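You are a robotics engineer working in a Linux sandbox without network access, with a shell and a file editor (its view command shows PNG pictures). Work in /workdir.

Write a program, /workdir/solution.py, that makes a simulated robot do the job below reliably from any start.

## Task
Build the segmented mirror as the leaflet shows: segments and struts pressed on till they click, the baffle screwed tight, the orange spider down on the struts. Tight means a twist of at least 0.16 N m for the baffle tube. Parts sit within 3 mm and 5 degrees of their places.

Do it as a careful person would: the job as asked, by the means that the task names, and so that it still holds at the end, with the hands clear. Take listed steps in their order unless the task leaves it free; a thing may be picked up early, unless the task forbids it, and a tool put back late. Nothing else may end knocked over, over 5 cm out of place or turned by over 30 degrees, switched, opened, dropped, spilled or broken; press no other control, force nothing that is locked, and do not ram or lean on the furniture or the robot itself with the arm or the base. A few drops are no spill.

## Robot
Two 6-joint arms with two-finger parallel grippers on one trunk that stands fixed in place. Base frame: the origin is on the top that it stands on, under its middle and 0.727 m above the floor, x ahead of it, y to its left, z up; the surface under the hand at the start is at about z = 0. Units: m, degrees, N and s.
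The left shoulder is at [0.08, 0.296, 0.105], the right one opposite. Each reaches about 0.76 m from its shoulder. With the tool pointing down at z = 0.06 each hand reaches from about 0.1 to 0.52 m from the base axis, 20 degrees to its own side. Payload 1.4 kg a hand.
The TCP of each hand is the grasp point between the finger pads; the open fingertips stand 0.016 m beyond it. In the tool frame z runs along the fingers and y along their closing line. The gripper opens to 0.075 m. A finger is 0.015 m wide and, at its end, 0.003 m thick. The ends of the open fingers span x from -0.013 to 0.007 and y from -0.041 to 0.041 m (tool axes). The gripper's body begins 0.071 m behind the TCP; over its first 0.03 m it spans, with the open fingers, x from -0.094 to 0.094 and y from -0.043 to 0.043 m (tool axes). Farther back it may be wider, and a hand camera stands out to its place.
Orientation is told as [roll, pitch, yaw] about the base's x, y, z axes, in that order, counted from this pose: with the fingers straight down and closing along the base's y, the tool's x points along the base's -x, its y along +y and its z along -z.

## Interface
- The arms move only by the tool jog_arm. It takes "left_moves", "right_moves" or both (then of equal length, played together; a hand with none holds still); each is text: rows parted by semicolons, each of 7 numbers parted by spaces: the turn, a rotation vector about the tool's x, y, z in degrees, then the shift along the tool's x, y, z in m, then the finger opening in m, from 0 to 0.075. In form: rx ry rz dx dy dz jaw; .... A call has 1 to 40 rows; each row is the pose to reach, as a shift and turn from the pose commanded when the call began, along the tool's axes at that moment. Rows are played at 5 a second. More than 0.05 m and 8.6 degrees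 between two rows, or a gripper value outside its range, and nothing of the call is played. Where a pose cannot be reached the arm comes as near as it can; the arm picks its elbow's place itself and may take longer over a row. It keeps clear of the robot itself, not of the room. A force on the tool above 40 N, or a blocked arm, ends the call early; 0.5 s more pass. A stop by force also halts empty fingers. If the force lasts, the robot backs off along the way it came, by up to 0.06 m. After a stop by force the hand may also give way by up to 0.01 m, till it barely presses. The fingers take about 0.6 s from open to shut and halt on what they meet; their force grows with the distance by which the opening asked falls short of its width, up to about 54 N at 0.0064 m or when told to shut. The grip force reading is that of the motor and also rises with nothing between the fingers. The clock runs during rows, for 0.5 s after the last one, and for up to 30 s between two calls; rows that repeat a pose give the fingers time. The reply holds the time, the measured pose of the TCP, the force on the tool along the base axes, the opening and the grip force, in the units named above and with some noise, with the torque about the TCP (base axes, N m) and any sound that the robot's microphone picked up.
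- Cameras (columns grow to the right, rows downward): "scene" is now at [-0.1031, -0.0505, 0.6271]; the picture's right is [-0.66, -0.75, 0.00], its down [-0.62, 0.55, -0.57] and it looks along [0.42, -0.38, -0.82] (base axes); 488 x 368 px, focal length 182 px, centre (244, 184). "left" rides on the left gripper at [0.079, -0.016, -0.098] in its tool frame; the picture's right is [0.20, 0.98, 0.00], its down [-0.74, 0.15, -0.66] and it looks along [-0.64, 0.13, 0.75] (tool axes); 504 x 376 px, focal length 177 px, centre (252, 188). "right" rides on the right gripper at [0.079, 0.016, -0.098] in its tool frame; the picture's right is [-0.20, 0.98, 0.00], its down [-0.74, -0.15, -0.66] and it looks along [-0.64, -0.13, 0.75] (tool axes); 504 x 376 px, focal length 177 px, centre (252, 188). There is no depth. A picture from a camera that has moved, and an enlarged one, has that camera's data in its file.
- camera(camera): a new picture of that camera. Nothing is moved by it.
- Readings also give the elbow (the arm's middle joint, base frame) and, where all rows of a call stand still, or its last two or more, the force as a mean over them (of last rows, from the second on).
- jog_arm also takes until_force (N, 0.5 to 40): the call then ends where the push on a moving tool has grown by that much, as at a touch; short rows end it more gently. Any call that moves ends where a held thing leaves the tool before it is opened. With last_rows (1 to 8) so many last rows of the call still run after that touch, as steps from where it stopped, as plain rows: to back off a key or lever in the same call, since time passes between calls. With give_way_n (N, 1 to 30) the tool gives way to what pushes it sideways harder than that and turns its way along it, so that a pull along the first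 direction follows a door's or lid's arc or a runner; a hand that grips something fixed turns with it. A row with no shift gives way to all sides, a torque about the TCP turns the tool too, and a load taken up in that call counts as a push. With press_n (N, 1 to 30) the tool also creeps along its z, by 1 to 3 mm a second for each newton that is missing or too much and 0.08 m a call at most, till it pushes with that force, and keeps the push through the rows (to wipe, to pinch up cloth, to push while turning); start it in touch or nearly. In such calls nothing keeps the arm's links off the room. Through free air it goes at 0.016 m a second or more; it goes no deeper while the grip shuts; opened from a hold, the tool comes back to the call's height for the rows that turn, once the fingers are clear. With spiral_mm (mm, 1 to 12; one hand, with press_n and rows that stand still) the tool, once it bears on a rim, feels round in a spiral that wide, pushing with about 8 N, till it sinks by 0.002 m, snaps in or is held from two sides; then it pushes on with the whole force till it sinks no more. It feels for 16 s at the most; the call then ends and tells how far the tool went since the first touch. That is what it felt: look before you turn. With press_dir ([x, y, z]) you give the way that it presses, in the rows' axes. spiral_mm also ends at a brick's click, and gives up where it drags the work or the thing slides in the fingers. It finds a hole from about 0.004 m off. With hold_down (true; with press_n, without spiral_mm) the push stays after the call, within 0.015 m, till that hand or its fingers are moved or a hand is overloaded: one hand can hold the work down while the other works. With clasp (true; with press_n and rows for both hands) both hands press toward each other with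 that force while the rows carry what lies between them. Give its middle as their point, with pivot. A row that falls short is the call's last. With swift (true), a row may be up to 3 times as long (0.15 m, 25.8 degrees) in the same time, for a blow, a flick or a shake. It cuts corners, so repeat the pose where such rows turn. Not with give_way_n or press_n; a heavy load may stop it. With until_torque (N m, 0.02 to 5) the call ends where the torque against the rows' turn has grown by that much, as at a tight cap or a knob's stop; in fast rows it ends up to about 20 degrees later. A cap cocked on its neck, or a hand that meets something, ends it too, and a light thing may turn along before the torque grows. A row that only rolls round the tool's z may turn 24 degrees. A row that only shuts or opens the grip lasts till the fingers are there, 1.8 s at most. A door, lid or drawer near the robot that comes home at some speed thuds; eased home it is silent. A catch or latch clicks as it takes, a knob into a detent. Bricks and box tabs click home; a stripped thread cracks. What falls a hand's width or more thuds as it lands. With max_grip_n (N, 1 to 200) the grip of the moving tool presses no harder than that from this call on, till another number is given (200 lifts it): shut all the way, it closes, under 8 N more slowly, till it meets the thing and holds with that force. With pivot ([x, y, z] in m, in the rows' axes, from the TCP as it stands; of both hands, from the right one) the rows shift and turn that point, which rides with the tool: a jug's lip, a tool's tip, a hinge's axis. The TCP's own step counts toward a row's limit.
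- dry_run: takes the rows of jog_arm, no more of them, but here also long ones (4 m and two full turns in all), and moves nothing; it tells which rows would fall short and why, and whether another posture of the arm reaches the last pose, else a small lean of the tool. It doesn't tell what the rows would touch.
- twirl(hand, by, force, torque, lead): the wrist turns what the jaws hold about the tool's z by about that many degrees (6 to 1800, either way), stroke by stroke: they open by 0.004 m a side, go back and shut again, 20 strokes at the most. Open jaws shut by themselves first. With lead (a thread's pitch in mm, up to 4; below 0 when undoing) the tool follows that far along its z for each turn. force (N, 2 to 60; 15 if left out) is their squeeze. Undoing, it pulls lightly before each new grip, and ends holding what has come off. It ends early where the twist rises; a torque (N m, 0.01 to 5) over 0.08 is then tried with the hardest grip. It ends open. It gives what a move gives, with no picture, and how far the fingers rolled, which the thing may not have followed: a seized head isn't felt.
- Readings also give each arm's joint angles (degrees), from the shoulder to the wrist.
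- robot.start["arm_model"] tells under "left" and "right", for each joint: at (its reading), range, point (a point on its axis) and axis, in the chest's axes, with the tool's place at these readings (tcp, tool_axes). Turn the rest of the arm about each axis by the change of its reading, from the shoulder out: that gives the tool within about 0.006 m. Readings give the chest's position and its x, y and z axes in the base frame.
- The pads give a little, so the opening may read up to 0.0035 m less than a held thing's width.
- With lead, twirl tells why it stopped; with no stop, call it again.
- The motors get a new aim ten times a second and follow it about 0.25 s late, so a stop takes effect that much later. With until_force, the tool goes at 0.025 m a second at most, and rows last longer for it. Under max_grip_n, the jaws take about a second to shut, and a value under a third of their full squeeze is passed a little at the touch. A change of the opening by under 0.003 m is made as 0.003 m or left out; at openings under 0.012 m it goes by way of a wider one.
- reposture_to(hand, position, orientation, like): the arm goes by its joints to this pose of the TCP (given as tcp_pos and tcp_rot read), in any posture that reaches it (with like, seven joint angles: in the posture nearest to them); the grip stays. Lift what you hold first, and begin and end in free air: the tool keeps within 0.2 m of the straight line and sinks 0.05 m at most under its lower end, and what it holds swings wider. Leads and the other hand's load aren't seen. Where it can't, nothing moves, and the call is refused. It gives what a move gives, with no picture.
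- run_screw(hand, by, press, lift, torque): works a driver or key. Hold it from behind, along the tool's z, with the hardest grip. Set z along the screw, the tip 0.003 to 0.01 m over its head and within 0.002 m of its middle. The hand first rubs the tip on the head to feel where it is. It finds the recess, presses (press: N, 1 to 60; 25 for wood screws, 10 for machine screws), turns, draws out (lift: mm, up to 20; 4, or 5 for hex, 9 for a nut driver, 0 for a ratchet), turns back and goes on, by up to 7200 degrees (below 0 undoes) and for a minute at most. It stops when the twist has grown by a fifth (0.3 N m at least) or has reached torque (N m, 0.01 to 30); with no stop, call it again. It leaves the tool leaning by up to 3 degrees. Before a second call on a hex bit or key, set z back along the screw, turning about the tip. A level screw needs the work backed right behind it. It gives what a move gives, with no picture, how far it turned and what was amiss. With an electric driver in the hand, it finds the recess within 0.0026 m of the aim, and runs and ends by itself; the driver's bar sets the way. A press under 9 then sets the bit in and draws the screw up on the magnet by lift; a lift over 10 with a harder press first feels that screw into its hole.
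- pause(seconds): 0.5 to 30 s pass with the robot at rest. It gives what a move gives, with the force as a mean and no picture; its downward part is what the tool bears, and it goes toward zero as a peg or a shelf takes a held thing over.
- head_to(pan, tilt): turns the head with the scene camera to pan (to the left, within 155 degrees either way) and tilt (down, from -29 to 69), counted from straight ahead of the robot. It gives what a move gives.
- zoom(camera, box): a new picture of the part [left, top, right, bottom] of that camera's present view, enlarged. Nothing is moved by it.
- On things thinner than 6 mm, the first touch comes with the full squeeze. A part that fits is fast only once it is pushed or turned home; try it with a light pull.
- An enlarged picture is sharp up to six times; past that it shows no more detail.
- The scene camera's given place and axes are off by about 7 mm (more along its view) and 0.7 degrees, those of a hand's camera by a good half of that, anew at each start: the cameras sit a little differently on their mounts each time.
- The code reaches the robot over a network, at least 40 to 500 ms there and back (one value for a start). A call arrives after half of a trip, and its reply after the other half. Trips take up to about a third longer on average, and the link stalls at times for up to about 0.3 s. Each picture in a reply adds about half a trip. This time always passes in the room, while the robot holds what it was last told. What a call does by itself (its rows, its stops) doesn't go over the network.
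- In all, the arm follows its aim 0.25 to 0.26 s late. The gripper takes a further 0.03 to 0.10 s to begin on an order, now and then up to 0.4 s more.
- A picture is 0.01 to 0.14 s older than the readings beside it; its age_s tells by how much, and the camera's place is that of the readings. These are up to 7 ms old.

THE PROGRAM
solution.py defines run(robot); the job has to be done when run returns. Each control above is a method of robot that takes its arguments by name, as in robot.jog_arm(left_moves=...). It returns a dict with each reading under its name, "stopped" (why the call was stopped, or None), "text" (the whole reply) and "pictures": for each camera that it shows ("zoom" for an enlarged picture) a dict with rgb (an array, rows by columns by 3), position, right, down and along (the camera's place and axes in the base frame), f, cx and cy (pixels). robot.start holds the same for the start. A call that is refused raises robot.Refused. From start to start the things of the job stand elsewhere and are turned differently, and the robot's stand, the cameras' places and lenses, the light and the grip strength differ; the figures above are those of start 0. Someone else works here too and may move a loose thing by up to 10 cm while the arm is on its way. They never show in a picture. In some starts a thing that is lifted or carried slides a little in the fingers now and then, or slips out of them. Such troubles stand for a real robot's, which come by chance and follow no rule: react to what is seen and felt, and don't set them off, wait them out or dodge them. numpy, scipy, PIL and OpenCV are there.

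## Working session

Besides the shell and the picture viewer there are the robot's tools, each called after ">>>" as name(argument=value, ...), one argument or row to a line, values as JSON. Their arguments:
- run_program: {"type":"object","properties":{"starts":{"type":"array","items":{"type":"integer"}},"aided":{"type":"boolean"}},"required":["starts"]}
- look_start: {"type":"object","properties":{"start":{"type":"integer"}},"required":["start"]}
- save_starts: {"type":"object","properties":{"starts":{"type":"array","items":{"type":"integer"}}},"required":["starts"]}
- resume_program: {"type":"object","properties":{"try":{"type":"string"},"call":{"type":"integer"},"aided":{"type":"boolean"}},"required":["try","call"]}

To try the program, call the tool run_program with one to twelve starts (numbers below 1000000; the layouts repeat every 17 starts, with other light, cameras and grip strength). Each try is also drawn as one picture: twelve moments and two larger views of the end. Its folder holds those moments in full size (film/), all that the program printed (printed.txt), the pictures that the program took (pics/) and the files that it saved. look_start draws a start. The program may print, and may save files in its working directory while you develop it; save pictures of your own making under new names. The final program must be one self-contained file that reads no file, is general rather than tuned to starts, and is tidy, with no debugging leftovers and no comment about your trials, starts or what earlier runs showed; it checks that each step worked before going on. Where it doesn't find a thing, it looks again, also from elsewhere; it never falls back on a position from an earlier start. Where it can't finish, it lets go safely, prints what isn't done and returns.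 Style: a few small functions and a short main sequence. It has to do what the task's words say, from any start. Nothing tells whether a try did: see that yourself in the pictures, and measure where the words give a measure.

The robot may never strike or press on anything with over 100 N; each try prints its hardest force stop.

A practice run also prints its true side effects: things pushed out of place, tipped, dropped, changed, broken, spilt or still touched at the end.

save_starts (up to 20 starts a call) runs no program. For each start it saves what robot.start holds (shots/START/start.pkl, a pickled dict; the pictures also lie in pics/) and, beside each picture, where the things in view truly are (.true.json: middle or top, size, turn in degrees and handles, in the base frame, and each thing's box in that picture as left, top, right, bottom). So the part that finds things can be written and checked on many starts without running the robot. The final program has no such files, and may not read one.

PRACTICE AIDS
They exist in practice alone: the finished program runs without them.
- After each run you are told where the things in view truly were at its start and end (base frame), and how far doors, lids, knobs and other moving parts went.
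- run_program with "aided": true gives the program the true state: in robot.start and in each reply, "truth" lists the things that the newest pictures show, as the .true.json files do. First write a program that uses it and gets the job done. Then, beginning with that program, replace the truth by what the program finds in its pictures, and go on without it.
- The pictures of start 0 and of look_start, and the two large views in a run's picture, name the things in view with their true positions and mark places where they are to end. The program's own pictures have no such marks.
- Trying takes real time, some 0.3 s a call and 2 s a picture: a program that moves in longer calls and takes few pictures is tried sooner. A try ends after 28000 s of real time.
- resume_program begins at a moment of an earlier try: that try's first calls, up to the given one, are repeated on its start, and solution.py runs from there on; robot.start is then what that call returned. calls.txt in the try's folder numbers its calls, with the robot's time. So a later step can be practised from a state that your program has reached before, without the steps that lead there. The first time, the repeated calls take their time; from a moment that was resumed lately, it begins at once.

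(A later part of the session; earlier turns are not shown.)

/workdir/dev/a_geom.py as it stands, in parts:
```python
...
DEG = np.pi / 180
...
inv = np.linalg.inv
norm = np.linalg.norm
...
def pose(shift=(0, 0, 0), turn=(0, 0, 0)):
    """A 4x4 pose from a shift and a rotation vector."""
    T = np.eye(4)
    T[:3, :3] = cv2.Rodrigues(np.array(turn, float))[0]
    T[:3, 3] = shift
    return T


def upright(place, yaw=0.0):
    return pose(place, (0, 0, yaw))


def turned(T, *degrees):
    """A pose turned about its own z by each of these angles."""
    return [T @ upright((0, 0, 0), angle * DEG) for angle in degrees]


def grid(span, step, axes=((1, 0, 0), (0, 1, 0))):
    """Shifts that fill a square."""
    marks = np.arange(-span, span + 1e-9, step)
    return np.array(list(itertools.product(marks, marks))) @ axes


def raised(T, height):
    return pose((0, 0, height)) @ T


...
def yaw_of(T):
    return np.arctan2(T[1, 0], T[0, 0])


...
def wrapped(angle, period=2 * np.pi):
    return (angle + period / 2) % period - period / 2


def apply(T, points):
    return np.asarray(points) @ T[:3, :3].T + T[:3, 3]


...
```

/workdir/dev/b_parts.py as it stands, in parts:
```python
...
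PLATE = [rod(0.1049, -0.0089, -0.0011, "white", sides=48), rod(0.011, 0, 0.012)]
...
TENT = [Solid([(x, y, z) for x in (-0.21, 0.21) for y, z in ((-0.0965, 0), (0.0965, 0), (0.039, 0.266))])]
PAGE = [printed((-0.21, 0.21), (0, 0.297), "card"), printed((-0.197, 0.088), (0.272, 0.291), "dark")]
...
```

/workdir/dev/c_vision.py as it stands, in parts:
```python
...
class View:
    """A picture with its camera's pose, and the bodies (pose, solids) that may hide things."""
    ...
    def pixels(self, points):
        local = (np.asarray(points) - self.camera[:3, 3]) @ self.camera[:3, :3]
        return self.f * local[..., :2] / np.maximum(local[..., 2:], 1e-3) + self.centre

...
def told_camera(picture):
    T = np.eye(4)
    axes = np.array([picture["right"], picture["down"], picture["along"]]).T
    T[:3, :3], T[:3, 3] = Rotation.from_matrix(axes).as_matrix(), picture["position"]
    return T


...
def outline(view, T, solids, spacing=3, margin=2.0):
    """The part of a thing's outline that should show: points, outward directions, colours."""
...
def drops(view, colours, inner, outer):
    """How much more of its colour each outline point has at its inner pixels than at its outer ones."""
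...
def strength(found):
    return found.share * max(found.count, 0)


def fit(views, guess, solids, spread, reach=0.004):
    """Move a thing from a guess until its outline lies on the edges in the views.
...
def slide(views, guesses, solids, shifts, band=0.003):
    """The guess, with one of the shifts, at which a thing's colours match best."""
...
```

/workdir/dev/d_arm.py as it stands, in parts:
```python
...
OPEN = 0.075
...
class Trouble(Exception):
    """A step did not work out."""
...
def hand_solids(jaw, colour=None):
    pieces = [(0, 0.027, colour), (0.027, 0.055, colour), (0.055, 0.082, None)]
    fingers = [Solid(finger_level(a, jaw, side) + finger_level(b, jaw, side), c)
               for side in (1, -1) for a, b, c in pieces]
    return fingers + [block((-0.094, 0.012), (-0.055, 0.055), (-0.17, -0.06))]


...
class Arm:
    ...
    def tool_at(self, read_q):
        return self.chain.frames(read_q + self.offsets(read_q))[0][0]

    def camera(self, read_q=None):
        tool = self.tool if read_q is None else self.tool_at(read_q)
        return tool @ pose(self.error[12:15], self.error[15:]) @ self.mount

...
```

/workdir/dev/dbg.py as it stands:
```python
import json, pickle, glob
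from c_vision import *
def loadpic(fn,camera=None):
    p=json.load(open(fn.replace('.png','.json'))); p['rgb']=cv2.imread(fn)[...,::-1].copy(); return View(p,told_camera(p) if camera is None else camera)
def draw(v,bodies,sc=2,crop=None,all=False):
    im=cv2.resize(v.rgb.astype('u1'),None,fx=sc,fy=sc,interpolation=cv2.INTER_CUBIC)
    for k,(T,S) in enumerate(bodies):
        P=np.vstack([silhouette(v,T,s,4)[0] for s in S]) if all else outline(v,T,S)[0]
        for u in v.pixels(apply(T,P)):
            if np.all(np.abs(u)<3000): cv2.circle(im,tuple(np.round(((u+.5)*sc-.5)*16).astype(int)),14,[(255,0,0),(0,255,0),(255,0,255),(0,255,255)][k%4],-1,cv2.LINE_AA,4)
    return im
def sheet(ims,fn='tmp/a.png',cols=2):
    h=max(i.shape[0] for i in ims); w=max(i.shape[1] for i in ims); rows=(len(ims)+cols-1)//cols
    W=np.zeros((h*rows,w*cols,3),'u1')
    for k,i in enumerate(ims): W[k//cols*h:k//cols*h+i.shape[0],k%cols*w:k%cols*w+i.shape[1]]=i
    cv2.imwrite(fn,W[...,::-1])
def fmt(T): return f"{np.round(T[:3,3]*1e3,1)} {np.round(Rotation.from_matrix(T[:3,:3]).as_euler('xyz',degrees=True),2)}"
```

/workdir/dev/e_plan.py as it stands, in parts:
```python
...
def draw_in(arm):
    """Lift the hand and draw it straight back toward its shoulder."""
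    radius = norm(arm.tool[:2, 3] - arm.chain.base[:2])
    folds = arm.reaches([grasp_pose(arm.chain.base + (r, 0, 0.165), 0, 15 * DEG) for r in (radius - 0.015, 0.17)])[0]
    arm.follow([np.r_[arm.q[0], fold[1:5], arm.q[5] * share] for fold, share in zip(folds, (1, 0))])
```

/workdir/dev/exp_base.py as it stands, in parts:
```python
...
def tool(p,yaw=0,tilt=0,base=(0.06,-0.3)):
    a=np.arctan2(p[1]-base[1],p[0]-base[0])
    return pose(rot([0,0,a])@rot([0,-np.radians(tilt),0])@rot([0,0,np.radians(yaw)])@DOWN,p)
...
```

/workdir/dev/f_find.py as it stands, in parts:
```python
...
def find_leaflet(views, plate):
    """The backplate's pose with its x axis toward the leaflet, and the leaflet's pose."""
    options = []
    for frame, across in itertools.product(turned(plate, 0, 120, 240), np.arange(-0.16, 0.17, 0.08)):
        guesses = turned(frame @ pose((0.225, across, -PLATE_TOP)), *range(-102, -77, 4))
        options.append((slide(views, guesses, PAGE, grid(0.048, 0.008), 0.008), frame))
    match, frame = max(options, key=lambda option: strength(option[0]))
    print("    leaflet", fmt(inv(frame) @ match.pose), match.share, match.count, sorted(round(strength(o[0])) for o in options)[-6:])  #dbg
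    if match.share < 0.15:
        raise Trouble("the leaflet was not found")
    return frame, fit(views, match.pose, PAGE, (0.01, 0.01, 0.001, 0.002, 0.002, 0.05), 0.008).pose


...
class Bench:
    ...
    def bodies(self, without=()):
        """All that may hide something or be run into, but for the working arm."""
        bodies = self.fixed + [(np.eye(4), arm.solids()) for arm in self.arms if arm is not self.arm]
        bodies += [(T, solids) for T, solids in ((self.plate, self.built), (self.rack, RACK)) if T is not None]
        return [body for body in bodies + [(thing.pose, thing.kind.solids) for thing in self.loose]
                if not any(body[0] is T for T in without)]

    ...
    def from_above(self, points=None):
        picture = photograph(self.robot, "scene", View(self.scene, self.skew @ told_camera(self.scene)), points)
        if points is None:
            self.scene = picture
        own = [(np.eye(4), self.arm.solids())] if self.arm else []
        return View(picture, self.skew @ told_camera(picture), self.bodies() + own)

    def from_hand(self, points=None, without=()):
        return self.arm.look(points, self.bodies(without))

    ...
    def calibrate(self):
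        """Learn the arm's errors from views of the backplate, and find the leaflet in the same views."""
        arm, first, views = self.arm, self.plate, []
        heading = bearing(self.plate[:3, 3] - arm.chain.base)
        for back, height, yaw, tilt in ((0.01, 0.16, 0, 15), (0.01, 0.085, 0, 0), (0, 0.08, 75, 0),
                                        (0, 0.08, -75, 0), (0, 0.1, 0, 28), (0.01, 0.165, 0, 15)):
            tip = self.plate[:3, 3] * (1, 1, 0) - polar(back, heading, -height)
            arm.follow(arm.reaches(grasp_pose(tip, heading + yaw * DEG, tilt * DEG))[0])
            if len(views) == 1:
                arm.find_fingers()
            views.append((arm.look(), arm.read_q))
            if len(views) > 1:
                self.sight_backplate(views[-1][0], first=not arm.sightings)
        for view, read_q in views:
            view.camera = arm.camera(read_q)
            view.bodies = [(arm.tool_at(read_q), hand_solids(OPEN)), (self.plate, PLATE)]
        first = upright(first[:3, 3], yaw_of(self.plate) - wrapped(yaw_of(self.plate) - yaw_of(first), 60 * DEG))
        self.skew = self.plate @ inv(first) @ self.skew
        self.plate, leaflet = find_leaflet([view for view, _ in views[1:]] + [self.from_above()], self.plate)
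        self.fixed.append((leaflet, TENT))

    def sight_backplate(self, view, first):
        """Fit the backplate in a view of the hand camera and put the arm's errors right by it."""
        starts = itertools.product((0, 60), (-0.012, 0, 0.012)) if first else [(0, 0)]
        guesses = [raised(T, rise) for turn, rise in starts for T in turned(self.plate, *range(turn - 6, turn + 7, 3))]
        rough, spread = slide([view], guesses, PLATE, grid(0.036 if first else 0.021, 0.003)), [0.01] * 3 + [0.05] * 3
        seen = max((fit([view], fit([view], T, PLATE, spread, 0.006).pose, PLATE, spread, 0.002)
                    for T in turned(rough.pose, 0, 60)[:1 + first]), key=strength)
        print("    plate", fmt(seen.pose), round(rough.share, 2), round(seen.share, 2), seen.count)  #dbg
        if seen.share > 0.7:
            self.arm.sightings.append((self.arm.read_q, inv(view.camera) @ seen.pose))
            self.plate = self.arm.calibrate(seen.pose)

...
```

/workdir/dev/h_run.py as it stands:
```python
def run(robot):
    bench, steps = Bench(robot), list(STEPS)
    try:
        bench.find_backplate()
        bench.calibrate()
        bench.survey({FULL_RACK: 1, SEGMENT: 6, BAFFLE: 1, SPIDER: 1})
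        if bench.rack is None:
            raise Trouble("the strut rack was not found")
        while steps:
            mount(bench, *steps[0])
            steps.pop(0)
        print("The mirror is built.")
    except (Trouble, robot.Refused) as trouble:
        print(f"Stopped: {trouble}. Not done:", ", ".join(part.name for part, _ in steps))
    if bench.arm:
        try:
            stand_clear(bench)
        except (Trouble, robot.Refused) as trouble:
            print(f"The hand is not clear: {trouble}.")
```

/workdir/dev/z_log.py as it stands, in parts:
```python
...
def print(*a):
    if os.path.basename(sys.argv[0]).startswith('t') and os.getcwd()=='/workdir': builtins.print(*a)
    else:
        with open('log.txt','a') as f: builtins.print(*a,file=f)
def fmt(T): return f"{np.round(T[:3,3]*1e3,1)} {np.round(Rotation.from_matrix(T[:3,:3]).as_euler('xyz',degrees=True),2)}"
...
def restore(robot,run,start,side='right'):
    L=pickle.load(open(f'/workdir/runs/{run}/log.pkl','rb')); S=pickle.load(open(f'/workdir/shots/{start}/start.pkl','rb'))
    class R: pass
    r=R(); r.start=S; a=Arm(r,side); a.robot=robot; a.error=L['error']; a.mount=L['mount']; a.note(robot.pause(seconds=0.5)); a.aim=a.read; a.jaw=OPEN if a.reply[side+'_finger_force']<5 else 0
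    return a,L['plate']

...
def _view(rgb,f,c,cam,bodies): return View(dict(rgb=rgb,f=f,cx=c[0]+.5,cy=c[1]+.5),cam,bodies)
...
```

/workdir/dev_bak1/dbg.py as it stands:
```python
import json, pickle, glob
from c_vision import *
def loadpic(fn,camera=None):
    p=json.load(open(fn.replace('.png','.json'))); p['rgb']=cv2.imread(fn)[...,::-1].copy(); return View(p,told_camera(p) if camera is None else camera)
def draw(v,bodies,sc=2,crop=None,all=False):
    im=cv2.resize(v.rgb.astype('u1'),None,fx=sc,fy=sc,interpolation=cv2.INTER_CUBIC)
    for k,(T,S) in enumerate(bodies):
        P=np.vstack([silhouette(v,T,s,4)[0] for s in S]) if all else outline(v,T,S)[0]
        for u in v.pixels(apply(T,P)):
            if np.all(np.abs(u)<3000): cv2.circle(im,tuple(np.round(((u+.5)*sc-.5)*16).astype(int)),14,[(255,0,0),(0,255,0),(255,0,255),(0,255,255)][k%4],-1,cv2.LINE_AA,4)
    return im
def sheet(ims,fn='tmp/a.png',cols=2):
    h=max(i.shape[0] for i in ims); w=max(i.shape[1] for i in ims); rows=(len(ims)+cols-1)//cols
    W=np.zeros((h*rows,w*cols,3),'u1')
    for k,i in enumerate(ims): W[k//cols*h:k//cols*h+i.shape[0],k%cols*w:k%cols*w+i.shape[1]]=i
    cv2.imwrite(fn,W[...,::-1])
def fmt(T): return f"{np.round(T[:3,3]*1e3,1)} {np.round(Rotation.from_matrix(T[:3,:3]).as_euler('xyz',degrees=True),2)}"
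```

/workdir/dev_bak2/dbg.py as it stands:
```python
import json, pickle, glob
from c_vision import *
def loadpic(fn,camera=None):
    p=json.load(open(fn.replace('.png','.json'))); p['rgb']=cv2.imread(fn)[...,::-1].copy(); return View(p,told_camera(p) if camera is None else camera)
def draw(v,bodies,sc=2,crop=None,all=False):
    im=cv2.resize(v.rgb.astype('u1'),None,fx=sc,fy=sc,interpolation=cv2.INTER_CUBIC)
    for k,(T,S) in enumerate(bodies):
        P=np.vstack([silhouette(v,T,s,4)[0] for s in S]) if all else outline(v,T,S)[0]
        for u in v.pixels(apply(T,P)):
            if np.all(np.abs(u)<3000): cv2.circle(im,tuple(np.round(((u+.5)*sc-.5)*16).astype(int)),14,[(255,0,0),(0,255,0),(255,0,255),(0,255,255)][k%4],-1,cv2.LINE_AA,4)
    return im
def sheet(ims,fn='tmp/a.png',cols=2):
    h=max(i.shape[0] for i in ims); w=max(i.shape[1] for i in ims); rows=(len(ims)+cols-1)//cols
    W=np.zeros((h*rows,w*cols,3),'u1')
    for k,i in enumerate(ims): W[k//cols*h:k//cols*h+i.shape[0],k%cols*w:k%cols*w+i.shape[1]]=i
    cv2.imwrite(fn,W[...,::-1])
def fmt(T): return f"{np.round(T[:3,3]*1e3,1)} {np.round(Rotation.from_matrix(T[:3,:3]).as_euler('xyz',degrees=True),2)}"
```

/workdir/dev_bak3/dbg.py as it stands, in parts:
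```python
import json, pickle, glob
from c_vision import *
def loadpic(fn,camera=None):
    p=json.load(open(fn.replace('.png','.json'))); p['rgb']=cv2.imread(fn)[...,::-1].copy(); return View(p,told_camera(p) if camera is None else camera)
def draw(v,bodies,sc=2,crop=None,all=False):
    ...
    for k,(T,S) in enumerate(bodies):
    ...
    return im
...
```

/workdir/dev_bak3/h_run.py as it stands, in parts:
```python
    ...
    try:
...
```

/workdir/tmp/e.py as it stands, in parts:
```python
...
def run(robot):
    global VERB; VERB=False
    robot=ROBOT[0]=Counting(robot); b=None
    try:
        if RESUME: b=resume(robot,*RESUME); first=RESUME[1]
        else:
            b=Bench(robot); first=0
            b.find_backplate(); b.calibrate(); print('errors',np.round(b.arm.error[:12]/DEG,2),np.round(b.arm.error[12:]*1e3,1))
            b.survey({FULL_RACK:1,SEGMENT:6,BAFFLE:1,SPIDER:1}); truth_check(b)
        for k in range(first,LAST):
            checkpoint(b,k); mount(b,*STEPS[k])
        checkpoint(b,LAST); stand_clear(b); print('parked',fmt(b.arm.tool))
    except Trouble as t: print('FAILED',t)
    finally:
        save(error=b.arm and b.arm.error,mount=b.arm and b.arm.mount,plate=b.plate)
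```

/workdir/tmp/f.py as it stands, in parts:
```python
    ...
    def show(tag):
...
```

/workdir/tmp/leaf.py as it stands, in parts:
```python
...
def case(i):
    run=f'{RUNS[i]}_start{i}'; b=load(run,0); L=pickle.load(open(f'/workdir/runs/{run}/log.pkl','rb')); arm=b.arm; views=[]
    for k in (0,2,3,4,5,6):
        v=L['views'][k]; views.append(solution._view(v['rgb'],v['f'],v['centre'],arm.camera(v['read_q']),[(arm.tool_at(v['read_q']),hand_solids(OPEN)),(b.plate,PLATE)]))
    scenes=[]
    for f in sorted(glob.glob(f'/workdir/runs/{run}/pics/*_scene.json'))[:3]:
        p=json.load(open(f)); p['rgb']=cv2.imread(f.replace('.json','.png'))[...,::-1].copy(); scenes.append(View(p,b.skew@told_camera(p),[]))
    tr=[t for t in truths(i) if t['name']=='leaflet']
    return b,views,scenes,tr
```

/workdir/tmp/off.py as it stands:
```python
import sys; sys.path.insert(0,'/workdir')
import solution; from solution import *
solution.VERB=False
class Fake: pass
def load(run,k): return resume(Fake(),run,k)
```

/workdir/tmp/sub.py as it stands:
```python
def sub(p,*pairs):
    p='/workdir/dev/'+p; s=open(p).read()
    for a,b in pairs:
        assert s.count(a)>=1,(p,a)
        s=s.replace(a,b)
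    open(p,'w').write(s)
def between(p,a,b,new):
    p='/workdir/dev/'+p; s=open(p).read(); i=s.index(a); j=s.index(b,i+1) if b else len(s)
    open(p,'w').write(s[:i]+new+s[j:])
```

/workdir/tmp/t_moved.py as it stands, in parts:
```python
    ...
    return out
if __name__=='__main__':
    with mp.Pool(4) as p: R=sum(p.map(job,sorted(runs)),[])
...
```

```bash
cd /workdir; head -40 runs/047_start122/log.txt; cat tmp/show.py; python3 tmp/show.py 047_start122 3 1 0 2 3 4 5 6; ls runs/047_start122/pics | head -20; grep -h "    leaflet" runs/*/log.txt | awk '{print}' | sed 's/.*\] \(0\.[0-9]*\) .*/\1/' | sort -n | head -20
```

```text
    backplate 1.0 [ 270.8 -326.8   32.2] [-0.19 -0.54  0.32] 0.98 279 0.99
    fingers [ 5.   4.4 -1.3] [-0.  0.  0.] 0.7994325963900586 0.748062015503876
    plate [ 252.7 -309.9   31.5] [ 7.18  0.33 60.09] 0.46 0.86 288
    plate [ 285.4 -323.9   28.8] [ 0.74  0.12 59.93] 0.81 0.84 303
    plate [ 287.  -323.6   29.4] [-0.16 -0.02 59.7 ] 0.83 0.84 300
    plate [ 287.7 -323.9   28.8] [-0.17  0.22 59.9 ] 0.86 0.88 268
    plate [ 288.1 -323.3   28.6] [ 0.13 -0.09 59.3 ] 0.89 0.9 271
    leaflet [192.1   8.4 -29. ] [  0.   0. -78.] 0.19889371844564346 108.19818283443004 [5, 5, 7, 10, 21, 22]
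errors [-0.   -0.29 -0.27 -6.53  2.26  0.51  0.    0.   -0.    0.13  0.01 -0.  ] [ 0.2 -0.2  0.1  6.3  4.5  0.7]
    strut rack 0.38 [ 199.4 -308.7   -0. ] [-0.32  0.06  9.29] 0.16 18 0.14
    strut rack 0.38 [ 795.4 -473.7   -0.3] [ -1.22  -0.29 156.32] 0.19 43 0.18
    strut rack 0.32 [-45.2 -65.4   0. ] [ 0.07  0.14 -0.77] 0.19 29 0.18
    mirror segment 0.96 [  93.5 -111.4   -0.1] [-0.52  0.18 25.79] 0.93 110 0.94
    mirror segment 0.92 [254.1  52.1   0.2] [-0.41 -0.49 49.58] 0.94 118 0.97
    mirror segment 0.66 [ 812.1 -484.     0. ] [-0.02  0.07 50.97] 0.28 20 0.3
    mirror segment 0.35 [ 474.9 -362.9   -0. ] [ 0.03 -0.02 27.01] 0.27 17 0.23
    baffle tube 0.58 [ 154.7 -318.4   -0. ] [-0.11 -0.02 -0.86] 0.4 14 0.36
    baffle tube 0.55 [ 728.3 -327.7   -0. ] [0.   0.02 4.36] 0.25 22 0.34
    baffle tube 0.46 [ 568.8 -326.1   -0. ] [ 0.06 -0.07  1.62] 0.25 23 0.29
    spider 0.68 [ 453.1 -426.4    0. ] [  0.04   0.08 115.84] 0.37 17 0.07
    strut rack 0.65 [ 254.9 -547.1    1.4] [ 0.23 -0.16 89.35] 0.88 344 0.73
    mirror segment 0.51 [ 518.7 -473.2    0. ] [ 0.1  -0.11 46.46] 0.15 18 0.32
    mirror segment 0.48 [ 490.9 -353.1    0. ] [-0.01 -0.1  43.1 ] 0.17 23 0.29
    mirror segment 0.36 [ 515.9 -593.2    0. ] [-0.1  -0.03 -8.29] 0.19 9 0.2
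    mirror segment 0.33 [ 519.1 -465.9    0. ] [ 0.11  0.07 42.32] 0.17 22 0.3
    mirror segment 0.32 [ 625.5 -535.2    0. ] [ 0.05 -0.03 23.64] 0.19 15 0.25
    mirror segment 0.28 [ 242.1 -657.5   -0. ] [ 0.08 -0.04 11.2 ] 0.22 22 0.25
    baffle tube 0.77 [ 376.1 -529.6   -0.3] [-0.18 -0.02  0.49] 0.98 129 0.97
    spider 0.45 [ 621.3 -519.7    0. ] [-0.37  0.24 90.88] 0.13 26 0.32
    spider 0.34 [ 631.6 -525.    -0. ] [  0.05  -0.03 103.77] 0.16 29 0.23
    spider 0.3 [ 590.2 -459.9    0.1] [-0.64  0.85 73.  ] 0.13 38 0.17
    mirror segment 0.4 [ 671.7 -568.2   -0. ] [-0.06  0.03 17.05] 0.19 19 0.24
    mirror segment 0.39 [ 507.9 -365.7    0.2] [-0.4  -0.24 40.18] 0.22 30 0.27
    mirror segment 0.35 [ 546.5 -484.9    0. ] [ 0.57 -0.23 16.91] 0.29 55 0.2
    mirror segment 0.24 [ 643.6 -374.8    0. ] [-0.08 -0.03 58.94] 0.1 13 0.17
    mirror segment 0.23 [175.6 131.9   0.1] [ 0.1  -0.01 29.28] 0.39 49 0.28
    mirror segment 0.2 [174.8 131.9   0. ] [ 0.01 -0.18 28.95] 0.4 52 0.25
    spider 0.45 [ 675.7 -557.5    0. ] [  0.02  -0.01 106.27] 0.22 44 0.26
    spider 0.25 [ 438.1 -444.7   -0.1] [ 0.18 -0.79 88.32] 0.16 34 0.12
    spider 0.22 [ 646.9 -461.2    0. ] [-0.13  0.43 46.21] 0.17 52 0.17
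import sys; sys.path.insert(0,'/workdir/dev')
from dbg import *
# usage: show.py run cols scale idx...
L=pickle.load(open(f'/workdir/runs/{sys.argv[1]}/log.pkl','rb'))
if len(sys.argv)==2:
    for i,v in enumerate(L['views']): print(i,v['clock'],round(v['f']),v['width'],fmt(v['tool']))
else:
    sc=float(sys.argv[3]); sheet([cv2.resize(L['views'][int(i)]['rgb'],None,fx=sc,fy=sc,interpolation=cv2.INTER_AREA if sc<1 else cv2.INTER_CUBIC) for i in sys.argv[4:]],'/workdir/tmp/a.png',int(sys.argv[2]))
000_left.json
000_left.png
000_right.json
000_right.png
000_scene.json
000_scene.png
004_scene.json
004_scene.png
005_zoom.json
005_zoom.png
008_right.json
008_right.png
010_zoom.json
010_zoom.png
011_right.json
011_right.png
014_right.json
014_right.png
017_right.json
017_right.png
0.19889371844564346
0.29773204229229533
0.30093569555582317
0.3112336855457086
0.31265478107573186
0.31693214936193903
0.32171593708811436
0.32482546923242317
0.33330957290083096
0.34064289698540146
0.34402594104341927
0.34813485167198577
0.3487860403677636
0.3532669122890118
0.353341717812369
0.35345071235654096
0.3543219335418378
0.3564789621318949
0.35949471330034377
0.36338266069404956
```

View /workdir/tmp/a.png

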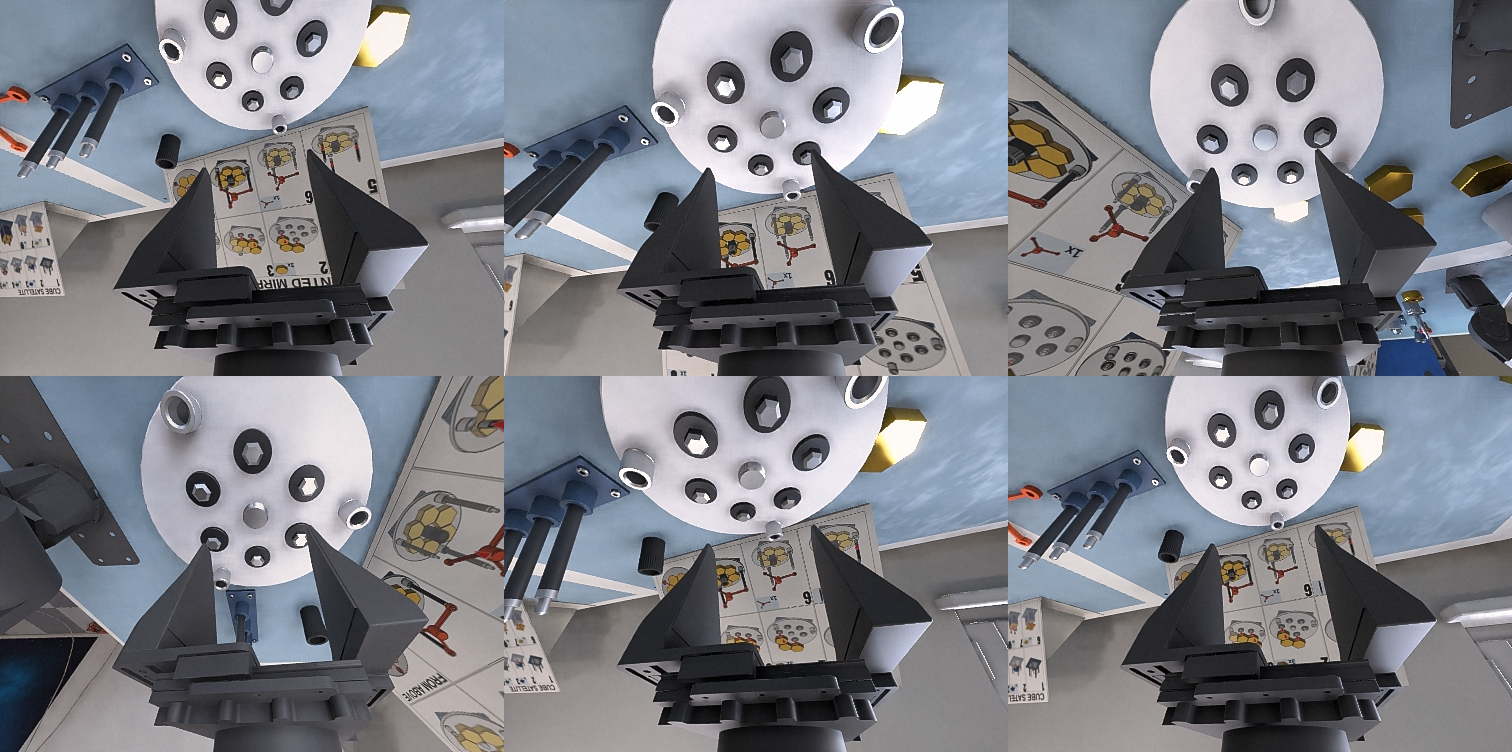

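```bash
cd /workdir; cat > tmp/t_leaf5.py <<'E'
from off import *
import json,glob
def case(run):
    b=load(run,0); L=pickle.load(open(f'/workdir/runs/{run}/log.pkl','rb')); arm=b.arm; views=[]
    for k in (2,3,4,5,6):
        v=L['views'][k]; views.append(solution._view(v['rgb'],v['f'],v['centre'],arm.camera(v['read_q']),[(arm.tool_at(v['read_q']),hand_solids(OPEN)),(b.plate,PLATE)]))
    f=sorted(glob.glob(f'/workdir/runs/{run}/pics/*_scene.json'))
    print(f[:4])
    p=json.load(open(f[2])); p['rgb']=cv2.imread(f[2].replace('.json','.png'))[...,::-1].copy(); views.append(View(p,b.skew@told_camera(p),[]))
    return b,views
if __name__=='__main__':
    b,views=case('047_start122')
    print(fmt(b.plate))
    T=upright((0.517,-0.387,0),-88*DEG)
    import sys; sys.path.insert(0,'/workdir/dev')
    m=slide(views,turned(T,-4,-2,0,2,4),PAGE,grid(0.03,0.004),0.008); print(fmt(m.pose),m.share,m.count)
    f=fit(views,m.pose,PAGE,(0.01,0.01,0.001,0.002,0.002,0.05),0.008); print(fmt(f.pose),f.share,f.count)
    ims=[]
    for v in views:
        im=v.rgb.astype('u1').copy()
        pts,out,col=outline(v,f.pose,PAGE)
        px=v.pixels(apply(f.pose,pts))
        band=max(1.5,0.008*v.f/norm(f.pose[:3,3]-v.camera[:3,3]))
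        d=np.tanh(drops(v,col,px-band*out,px+band*out)/0.3)
        print({c:(int((col==c).sum()),round(d[col==c].mean(),2)) for c in set(col)})
        for p,x in zip(px,d): cv2.circle(im,tuple(int(round(a)) for a in p),1,(0,255,0) if x>0.3 else (255,0,0) if x<-0.1 else (255,255,0),-1)
        ims.append(cv2.resize(im,(504,376)))
    cv2.imwrite('tmp/a.png',np.vstack([np.hstack(ims[:3]),np.hstack(ims[3:])])[...,::-1])
E
python3 tmp/t_leaf5.py
```

```text
['/workdir/runs/047_start122/pics/000_scene.json', '/workdir/runs/047_start122/pics/004_scene.json', '/workdir/runs/047_start122/pics/023_scene.json', '/workdir/runs/047_start122/pics/024_scene.json']
[ 288.  -323.8   29. ] [ 0.    0.   59.34]
[ 535. -393.    0.] [  0.   0. -90.] 0.34854907361024023 302.88914496729876
[ 531.4 -393.1    2.5] [ -0.1   -0.19 -88.8 ] 0.3610503282275711 330
{'gold': (47, np.float64(0.55)), 'card': (38, np.float64(0.59))}
{'gold': (118, np.float64(0.39))}
{'gold': (116, np.float64(0.32))}
{'gold': (79, np.float64(0.53)), 'card': (73, np.float64(0.45))}
{'gold': (70, np.float64(0.52)), 'card': (78, np.float64(0.57))}
{'dark': (61, np.float64(0.12)), 'gold': (101, np.float64(0.29)), 'card': (134, np.float64(0.16))}
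```

View /workdir/tmp/a.png

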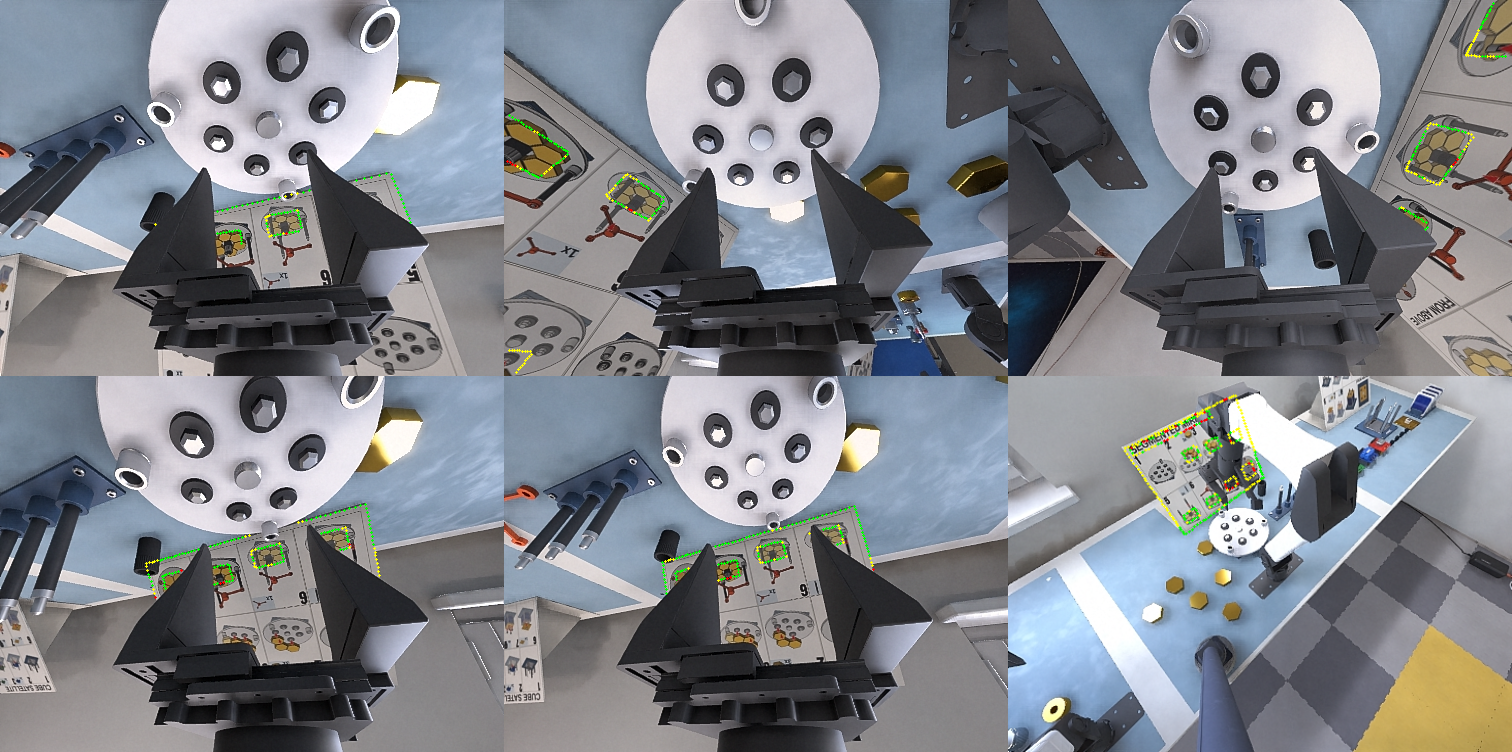

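```bash
cd /workdir/tmp; cat > p_par.py <<'E'
from sub import sub
sub('../dev/f_find.py',
('''    """The backplate's pose with its x axis toward the leaflet, and the leaflet's pose."""
    options = []
''','''    """The backplate's pose with its x axis toward the leaflet, and the leaflet's pose; None if it does not show."""
    options = []
'''),
('''    if match.share < 0.15:
        raise Trouble("the leaflet was not found")
    return frame, fit(views, match.pose, PAGE, (0.01, 0.01, 0.001, 0.002, 0.002, 0.05), 0.008).pose
''','''    if match.share > 0.22:
        return frame, fit(views, match.pose, PAGE, (0.01, 0.01, 0.001, 0.002, 0.002, 0.05), 0.008).pose
'''),
('''        """Learn the arm's errors from views of the backplate, and find the leaflet in the same views."""
''','''        """Learn the arm's errors from views of the backplate; return these views."""
'''),
('''        for view, read_q in views:
            view.camera = arm.camera(read_q)
            view.bodies = [(arm.tool_at(read_q), hand_solids(OPEN)), (self.plate, PLATE)]
        first = upright(first[:3, 3], yaw_of(self.plate) - wrapped(yaw_of(self.plate) - yaw_of(first), 60 * DEG))
        self.skew = self.plate @ inv(first) @ self.skew
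        self.plate, leaflet = find_leaflet([view for view, _ in views[1:]] + [self.from_above()], self.plate)
        self.fixed.append((leaflet, TENT))
''','''        if len(arm.sightings) < 3:
            raise Trouble("the hand camera does not make out the backplate")
        for view, read_q in views:
            view.camera, view.bodies = arm.camera(read_q), [(arm.tool_at(read_q), hand_solids(OPEN))]
        self.skew = self.plate @ inv(first) @ self.skew
        return [view for view, _ in views[1:]]

    def orient(self, views):
        """Settle where the backplate has its sockets, and which of them points to the leaflet."""
        self.plate = max(turned(self.plate, 0, 60), key=lambda T: strength(fit(views, T, PLATE, [0.001] * 6, 0.002)))
        print("    parity", [round(strength(fit(views, T, PLATE, [0.001] * 6, 0.002))) for T in turned(self.plate, 0, 60)])  #dbg
        for view in views:
            view.bodies.append((self.plate, PLATE))
        found = find_leaflet(views + [self.from_above()], self.plate)
        if not found:
            draw_in(self.arm)
            found = find_leaflet([self.from_hand(), self.from_above()], self.plate)
        if not found:
            raise Trouble("the leaflet was not found")
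        self.plate = found[0]
        self.fixed.append((found[1], TENT))
'''),
('''        starts = itertools.product((0, 60), (-0.012, 0, 0.012)) if first else [(0, 0)]
        guesses = [raised(T, rise) for turn, rise in starts for T in turned(self.plate, *range(turn - 6, turn + 7, 3))]
        rough, spread = slide([view], guesses, PLATE, grid(0.036 if first else 0.021, 0.003)), [0.01] * 3 + [0.05] * 3
        seen = max((fit([view], fit([view], T, PLATE, spread, 0.006).pose, PLATE, spread, 0.002)
                    for T in turned(rough.pose, 0, 60)[:1 + first]), key=strength)
''','''        pitches, rises, span = ((-6, 0, 6), (-0.012, 0, 0.012), 0.051) if first else ((0,), (0,), 0.021)
        axis, spread = self.plate[:3, :3].T @ self.arm.tool[:3, 1], [0.01] * 3 + [0.05] * 3
        guesses = [raised(T, rise) for pitch in pitches for rise in rises
                   for T in turned(self.plate @ pose(turn=axis * pitch * DEG), *range(-6, 7, 3))]
        rough = slide([view], guesses, PLATE, grid(span, 0.003))
        seen = fit([view], fit([view], rough.pose, PLATE, spread, 0.006).pose, PLATE, spread, 0.002)
'''))
sub('../dev/h_run.py',("        bench.calibrate()\n","        bench.orient(bench.calibrate())\n"))
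sub('e.py',("b.calibrate();","b.orient(b.calibrate());"))
E
python3 p_par.py; cd ..; grep -n "wrapped" dev/[a-h]_*.py; grep -h "^errors" runs/0[2-4]*/log.txt | sort -u | awk '{print}' | head -70; grep -h -m1 "    plate" runs/04*/log.txt | sort -u
```

```text
dev/a_geom.py:77:def wrapped(angle, period=2 * np.pi):
errors [ 0.    0.04  0.04 -0.46  2.14 -3.04  0.   -0.01 -0.    0.28  0.03  0.  ] [ 0.6  0.2  0.2  2.9  3.9 -1.2]
errors [ 0.    0.09  0.58  1.64 -1.51 -0.89  0.   -0.02  0.02  0.29  0.02  0.  ] [ 0.3 -0.2  0.2 -3.1 -2.   0.2]
errors [ 0.   -0.04  0.07 -1.11 -0.63  0.02  0.   -0.02  0.01  0.22  0.01  0.  ] [ 0.2 -0.1 -0.1 -2.5  2.4  0.2]
errors [ 0.   -0.04  0.25  0.73 -0.45  2.31  0.   -0.01  0.02  0.3  -0.   -0.  ] [ 0.5  0.3  0.1 -4.7  0.8  0.2]
errors [ 0.   -0.09  0.34 -0.79 -1.93 -0.23  0.   -0.02  0.02  0.18  0.03  0.  ] [ 0.5  0.1  0.1  2.   3.9 -0.3]
errors [ 0.   -0.09 -0.31 -5.75 -1.78 -3.61  0.   -0.01  0.01  0.05 -0.01  0.  ] [ 0.2  0.  -0.1  2.4  6.3 -1.1]
errors [ 0.   -0.1  -0.23 -4.04  1.38  0.81 -0.   -0.   -0.01  0.21  0.   -0.  ] [ 0.5 -0.2 -0.1 -0.4 -0.2  0.7]
errors [ 0.   -0.1  -0.33 -3.38 -0.31 -1.82 -0.   -0.01 -0.03  0.18 -0.    0.  ] [ 0.1  0.1 -0.   5.1 11.3  0.4]
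errors [ 0.   -0.12  0.35 -0.79 -1.95  0.15 -0.   -0.01  0.02  0.18  0.02  0.  ] [ 0.6  0.1  0.1 -8.8  0.8 -0.2]
errors [ 0.   -0.12 -0.32 -3.42 -0.32 -1.96  0.   -0.01 -0.02  0.21 -0.01 -0.  ] [ 0.  -0.1 -0.   5.5 11.8  0.8]
errors [ 0.   -0.15 -0.25 -4.03  1.35  0.81  0.   -0.   -0.    0.21  0.01  0.  ] [ 0.4 -0.1 -0.1 -0.5 -0.3  0.5]
errors [ 0.   -0.15 -0.32 -3.4  -0.35 -1.95 -0.   -0.   -0.03  0.2  -0.    0.  ] [ 0.1 -0.  -0.1  5.  11.6  0.6]
errors [ 0.   -0.17  0.27  0.68 -0.47  2.37  0.   -0.    0.04  0.33  0.    0.  ] [ 0.6  0.2  0.  -4.6  1.   0.3]
errors [ 0.   -0.17  0.41  0.31 -1.43  2.13 -0.   -0.    0.02  0.27  0.02 -0.  ] [ 0.9  0.1  0.2 -1.1  3.   0.4]
errors [ 0.   -0.21  0.43  0.42 -1.42  2.39  0.    0.    0.01  0.3  -0.    0.  ] [ 0.6  0.5  0.1 -1.5  0.1 -0.3]
errors [ 0.   -0.21 -0.08 -3.98  1.27  0.85 -0.    0.   -0.    0.19  0.02 -0.  ] [ 0.6  0.  -0.2 -1.7  5.3  0.2]
errors [ 0.   -0.27  0.28  0.77 -0.51  2.62  0.    0.02  0.04  0.33  0.    0.  ] [ 0.5  0.3 -0.1  0.   4.   0.2]
errors [ 0.   -0.28 -0.13 -4.09  1.47  0.8   0.    0.    0.01  0.2   0.02 -0.  ] [ 0.4  0.1 -0.1  0.1  6.5 -0.1]
errors [ 0.   -0.32  0.08 -2.76  0.1  -0.28 -0.    0.01  0.01  0.14  0.    0.  ] [ 0.8  0.4 -0.  -2.2  2.8 -1. ]
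errors [ 0.   -0.32 -0.   -1.75 -0.84 -1.01  0.    0.    0.03  0.29  0.01 -0.  ] [ 0.5 -0.3 -0.3 -1.1  5.1  0.4]
errors [ 0.   -0.32 -0.09 -2.61 -1.66 -3.63 -0.   -0.01  0.02  0.09 -0.   -0.  ] [ 0.2  0.1 -0.1  0.6  0.1 -1.2]
errors [ 0.   -0.38 -0.27 -6.59  1.95 -0.23  0.   -0.    0.01  0.17  0.03  0.  ] [ 0.8 -0.6 -0.1 -0.7  4.3  1.2]
errors [ 0.   -0.39  0.53  1.97  0.52 -1.08  0.    0.    0.04  0.4  -0.   -0.  ] [ 0.1 -0.   0.2  5.4  2.7  0.4]
errors [ 0.   -0.39 -0.29 -6.59  1.99  0.04  0.   -0.    0.02  0.17  0.05  0.  ] [ 0.8 -0.5 -0.1 -0.6  4.   1.1]
errors [-0.    0.   -0.14 -3.75 -0.32 -1.86  0.   -0.02 -0.03  0.11  0.   -0.  ] [ 0.   0.3  0.2  2.9  1.4 -0.1]
errors [-0.    0.04 -0.22 -3.99  1.57  0.76 -0.   -0.01 -0.02  0.16  0.04 -0.  ] [ 0.6 -0.1 -0.   2.2  5.9  0.4]
errors [-0.    0.1   0.43  1.66 -1.25 -0.88 -0.   -0.02  0.04  0.28  0.02 -0.  ] [ 0.4  0.3  0.2 -4.6  3.4 -1. ]
errors [-0.    0.15  0.43  1.65 -1.24 -1.   -0.   -0.03  0.04  0.3   0.01  0.  ] [ 0.4  0.3  0.2 -4.8  3.6 -1. ]
errors [-0.    0.18  0.33  1.64 -1.2  -0.96  0.   -0.03  0.05  0.33  0.01  0.  ] [ 0.1  0.5  0.2 -5.4  3.9 -1.3]
errors [-0.    0.19  0.58  1.48 -1.31 -0.81  0.   -0.03  0.03  0.32  0.   -0.  ] [ 0.5 -0.1  0.3 -5.9 -1.1 -0. ]
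errors [-0.   -0.03  0.04 -1.13 -0.64 -0.47  0.   -0.02 -0.    0.21  0.01 -0.  ] [ 0.8 -0.3 -0.   4.9 10.5  0.8]
errors [-0.   -0.04  0.05 -1.15 -0.59 -0.27 -0.   -0.02  0.    0.18  0.02  0.  ] [ 0.7 -0.3 -0.   4.7 11.1  0.8]
errors [-0.   -0.06  0.09 -0.43  2.13 -2.95 -0.    0.   -0.01  0.27  0.01  0.  ] [ 0.7  0.   0.3  2.5  3.9 -0.9]
errors [-0.   -0.07  0.65  2.58  0.14 -3.4   0.   -0.01  0.06  0.35 -0.   -0.  ] [ 0.5  0.3  0.1 -3.   5.5 -1.6]
errors [-0.   -0.07 -0.24 -3.67 -0.28 -2.27 -0.   -0.02 -0.01  0.22  0.    0.  ] [ 0.4  0.2  0.1 -2.7  0.2  0.3]
errors [-0.   -0.08 -0.   -0.3   1.96 -2.63 -0.   -0.    0.    0.24  0.01 -0.  ] [ 0.4 -0.1  0.1 -3.1  0.8 -0.6]
errors [-0.   -0.11  0.3   0.68 -0.47  2.33  0.   -0.    0.02  0.3   0.   -0.  ] [ 0.7  0.1  0.1 -5.3  0.7  0.5]
errors [-0.   -0.11 -0.23 -5.74 -1.84 -3.74 -0.   -0.02 -0.    0.05  0.01 -0.  ] [ 0.3  0.  -0.1  2.7  6.  -1.1]
errors [-0.   -0.12 -0.06 -2.61  0.13 -0.33  0.    0.01 -0.01  0.22  0.   -0.  ] [ 0.8  0.5 -0.1 -2.2  5.6 -1.2]
errors [-0.   -0.13 -0.25 -3.5  -0.13 -2.25  0.   -0.01 -0.02  0.13  0.    0.  ] [ 0.2 -0.4 -0.   1.6 -1.2  1.6]
errors [-0.   -0.13 -0.3  -3.44 -0.34 -1.78  0.   -0.01 -0.02  0.2  -0.   -0.  ] [ 0.1  0.1 -0.   5.1 12.2  0.4]
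errors [-0.   -0.15  0.27 -2.11 -0.56 -1.54  0.   -0.01  0.01  0.12  0.    0.  ] [ 0.8  0.3  0.1  8.3  2.1 -1.1]
errors [-0.   -0.15  0.83  2.57  0.26 -3.38  0.   -0.01  0.04  0.34 -0.   -0.  ] [ 0.2  0.1  0.1  0.9 -0.8 -1.2]
errors [-0.   -0.17 -0.28 -5.72 -1.77 -3.22 -0.    0.   -0.02  0.04  0.02  0.  ] [ 0.2  0.2 -0.2  2.9  3.5 -1.3]
errors [-0.   -0.22 -0.16 -4.05  1.36  0.7  -0.   -0.   -0.    0.17  0.01  0.  ] [ 0.5 -0.1 -0.2 -0.6 -0.2  0.4]
errors [-0.   -0.23  0.82  2.61  0.23 -3.35 -0.    0.    0.05  0.29 -0.01  0.  ] [ 0.3  0.1  0.   1.1 -0.6 -1.1]
errors [-0.   -0.26  0.38 -0.77 -1.75 -0.24  0.   -0.01  0.03  0.23  0.02 -0.  ] [ 0.9  0.2 -0.   3.4  3.8 -0.4]
errors [-0.   -0.29  0.63  0.89  1.03 -1.24 -0.   -0.    0.04  0.27  0.01  0.  ] [ 0.5  0.1  0.   3.6  1.6 -0.6]
errors [-0.   -0.29 -0.15 -2.62 -1.67 -3.62 -0.   -0.01  0.03  0.1  -0.    0.  ] [ 0.1 -0.  -0.1  0.3 -0.4 -1. ]
errors [-0.   -0.29 -0.27 -6.53  2.26  0.51  0.    0.   -0.    0.13  0.01 -0.  ] [ 0.2 -0.2  0.1  6.3  4.5  0.7]
errors [-0.   -0.3   0.45  0.56  0.07  2.2   0.    0.    0.05  0.32 -0.    0.  ] [0.8 0.  0.  1.2 3.6 0.6]
errors [-0.   -0.3  -0.09 -2.64 -1.77 -3.15 -0.    0.02  0.    0.12  0.   -0.  ] [ 0.6 -0.1 -0.1  2.1  0.9 -0.6]
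errors [-0.   -0.31  0.44  1.98  0.5  -1.18 -0.   -0.    0.05  0.37  0.    0.  ] [ 0.1 -0.1  0.2  4.6  3.2  0.5]
errors [-0.   -0.34 -0.2  -5.83 -1.76 -3.45 -0.    0.01  0.    0.06 -0.01 -0.  ] [ 0.4 -0.  -0.2  2.8  6.4 -1. ]
errors [-0.   -0.35  0.43  0.57 -0.04  1.35  0.   -0.    0.05  0.33 -0.    0.  ] [ 1.  -0.  -0.  -4.4  7.9  0.4]
errors [-0.   -0.41  0.09 -1.77 -0.84 -1.13 -0.    0.01  0.02  0.28  0.   -0.  ] [ 0.8 -0.2 -0.2 -1.1  5.2  0.1]
errors [-0.   -0.5   0.23 -2.02 -0.64 -1.02 -0.    0.01  0.05  0.21 -0.   -0.  ] [ 0.9  0.3 -0.2 -6.   1.5 -1. ]
errors [-0.   -0.51  0.25 -1.79 -0.84 -1.03  0.    0.01  0.02  0.25  0.    0.  ] [ 0.9 -0.1 -0.2 -0.9  5.6 -0. ]
errors [-0.   -0.57  0.78  1.83  0.47 -1.94 -0.    0.01  0.04  0.4   0.   -0.  ] [ 0.9 -0.3  0.4 -1.3 -0.4  1.3]
      plate [ 0.8 -1.  -0.2] [-1.04 -0.39 -0.53] 0.83 201
    plate [ 252.7 -309.9   31.5] [ 7.18  0.33 60.09] 0.46 0.86 288
    plate [ 293.6 -313.    28.4] [  3.26   0.54 102.36] 0.9 0.95 358
    plate [ 338.3 -190.1   29.4] [ 1.11  2.53 44.94] 0.91 0.94 340
    plate [ 342.2 -176.2   29.5] [-1.35 -3.4  41.88] 0.88 0.98 356
    plate [ 373.5 -217.    28.9] [ 1.69 -0.62 42.07] 0.95 0.98 366
    plate [ 376.2 -216.8   29.7] [-1.13 -0.76 48.12] 0.97 0.94 340
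    plate [ 403.4 -258.5   29.5] [ 2.63  5.66 42.67] 0.61 0.97 336
    plate [ 405.2 -255.3   28.8] [ 3.63  2.24 45.8 ] 0.87 0.97 360
    plate [ 405.6 -255.9   29.2] [ 3.66  2.22 45.5 ] 0.84 0.98 350
    plate [ 407.9 -255.5   30.3] [ 1.17  1.55 44.25] 0.93 0.98 367
    plate [ 410.5 -256.3   29.3] [-1.08  1.46 45.68] 0.92 0.97 363
    plate [ 412.3 -253.4   29.6] [-1.02 -0.78 46.96] 0.91 0.97 321
    plate [ 413.  -255.1   29.9] [-1.6   0.28 47.85] 0.93 0.98 372
    plate [ 413.  -255.2   30.4] [-2.53 -0.52 45.02] 0.96 0.96 356
    plate [319.7 337.6  28.3] [ 0.77  4.01 17.5 ] 0.82 0.95 344
    plate [319.8 336.7  28.7] [ 0.99  3.95 16.94] 0.82 0.97 354
    plate [328.8 340.7  29.8] [-0.81 -2.18 17.29] 0.94 0.97 367
    plate [381.4 227.6  29. ] [ 1.04 -0.46 74.69] 0.93 0.96 348Traceback (most recent call last):
  File "/workdir/tmp/p_par.py", line 59, in <module>
    sub('e.py',("b.calibrate();","b.orient(b.calibrate());"))
    ~~~^^^^^^^^^^^^^^^^^^^^^^^^^^^^^^^^^^^^^^^^^^^^^^^^^^^^^^
  File "/workdir/tmp/sub.py", line 2, in sub
    p='/workdir/dev/'+p; s=open(p).read()
                           ~~~~^^^
FileNotFoundError: [Errno 2] No such file or directory: '/workdir/dev/e.py'
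```

```bash
cd /workdir/tmp; cat > p_par2.py <<'E'
from sub import sub
sub('../tmp/e.py',("b.calibrate();","b.orient(b.calibrate());"))
sub('a_geom.py',('''def wrapped(angle, period=2 * np.pi):
    return (angle + period / 2) % period - period / 2


''',''))
E
python3 p_par2.py; cd ..; sed 's/^LAST=11/LAST=0/' tmp/e.py > tmp/e0.py; sh dev/mk.sh tmp/e0.py; cat dev/mk.sh; grep -n "wrapped" solution.py
```

```text
cd /workdir && python3 dev/build.py dev/a_geom.py dev/b_parts.py dev/c_vision.py dev/d_arm.py dev/e_plan.py dev/f_find.py dev/g_job.py dev/z_log.py ${1:-tmp/e.py} && python3 -c "import solution"
```

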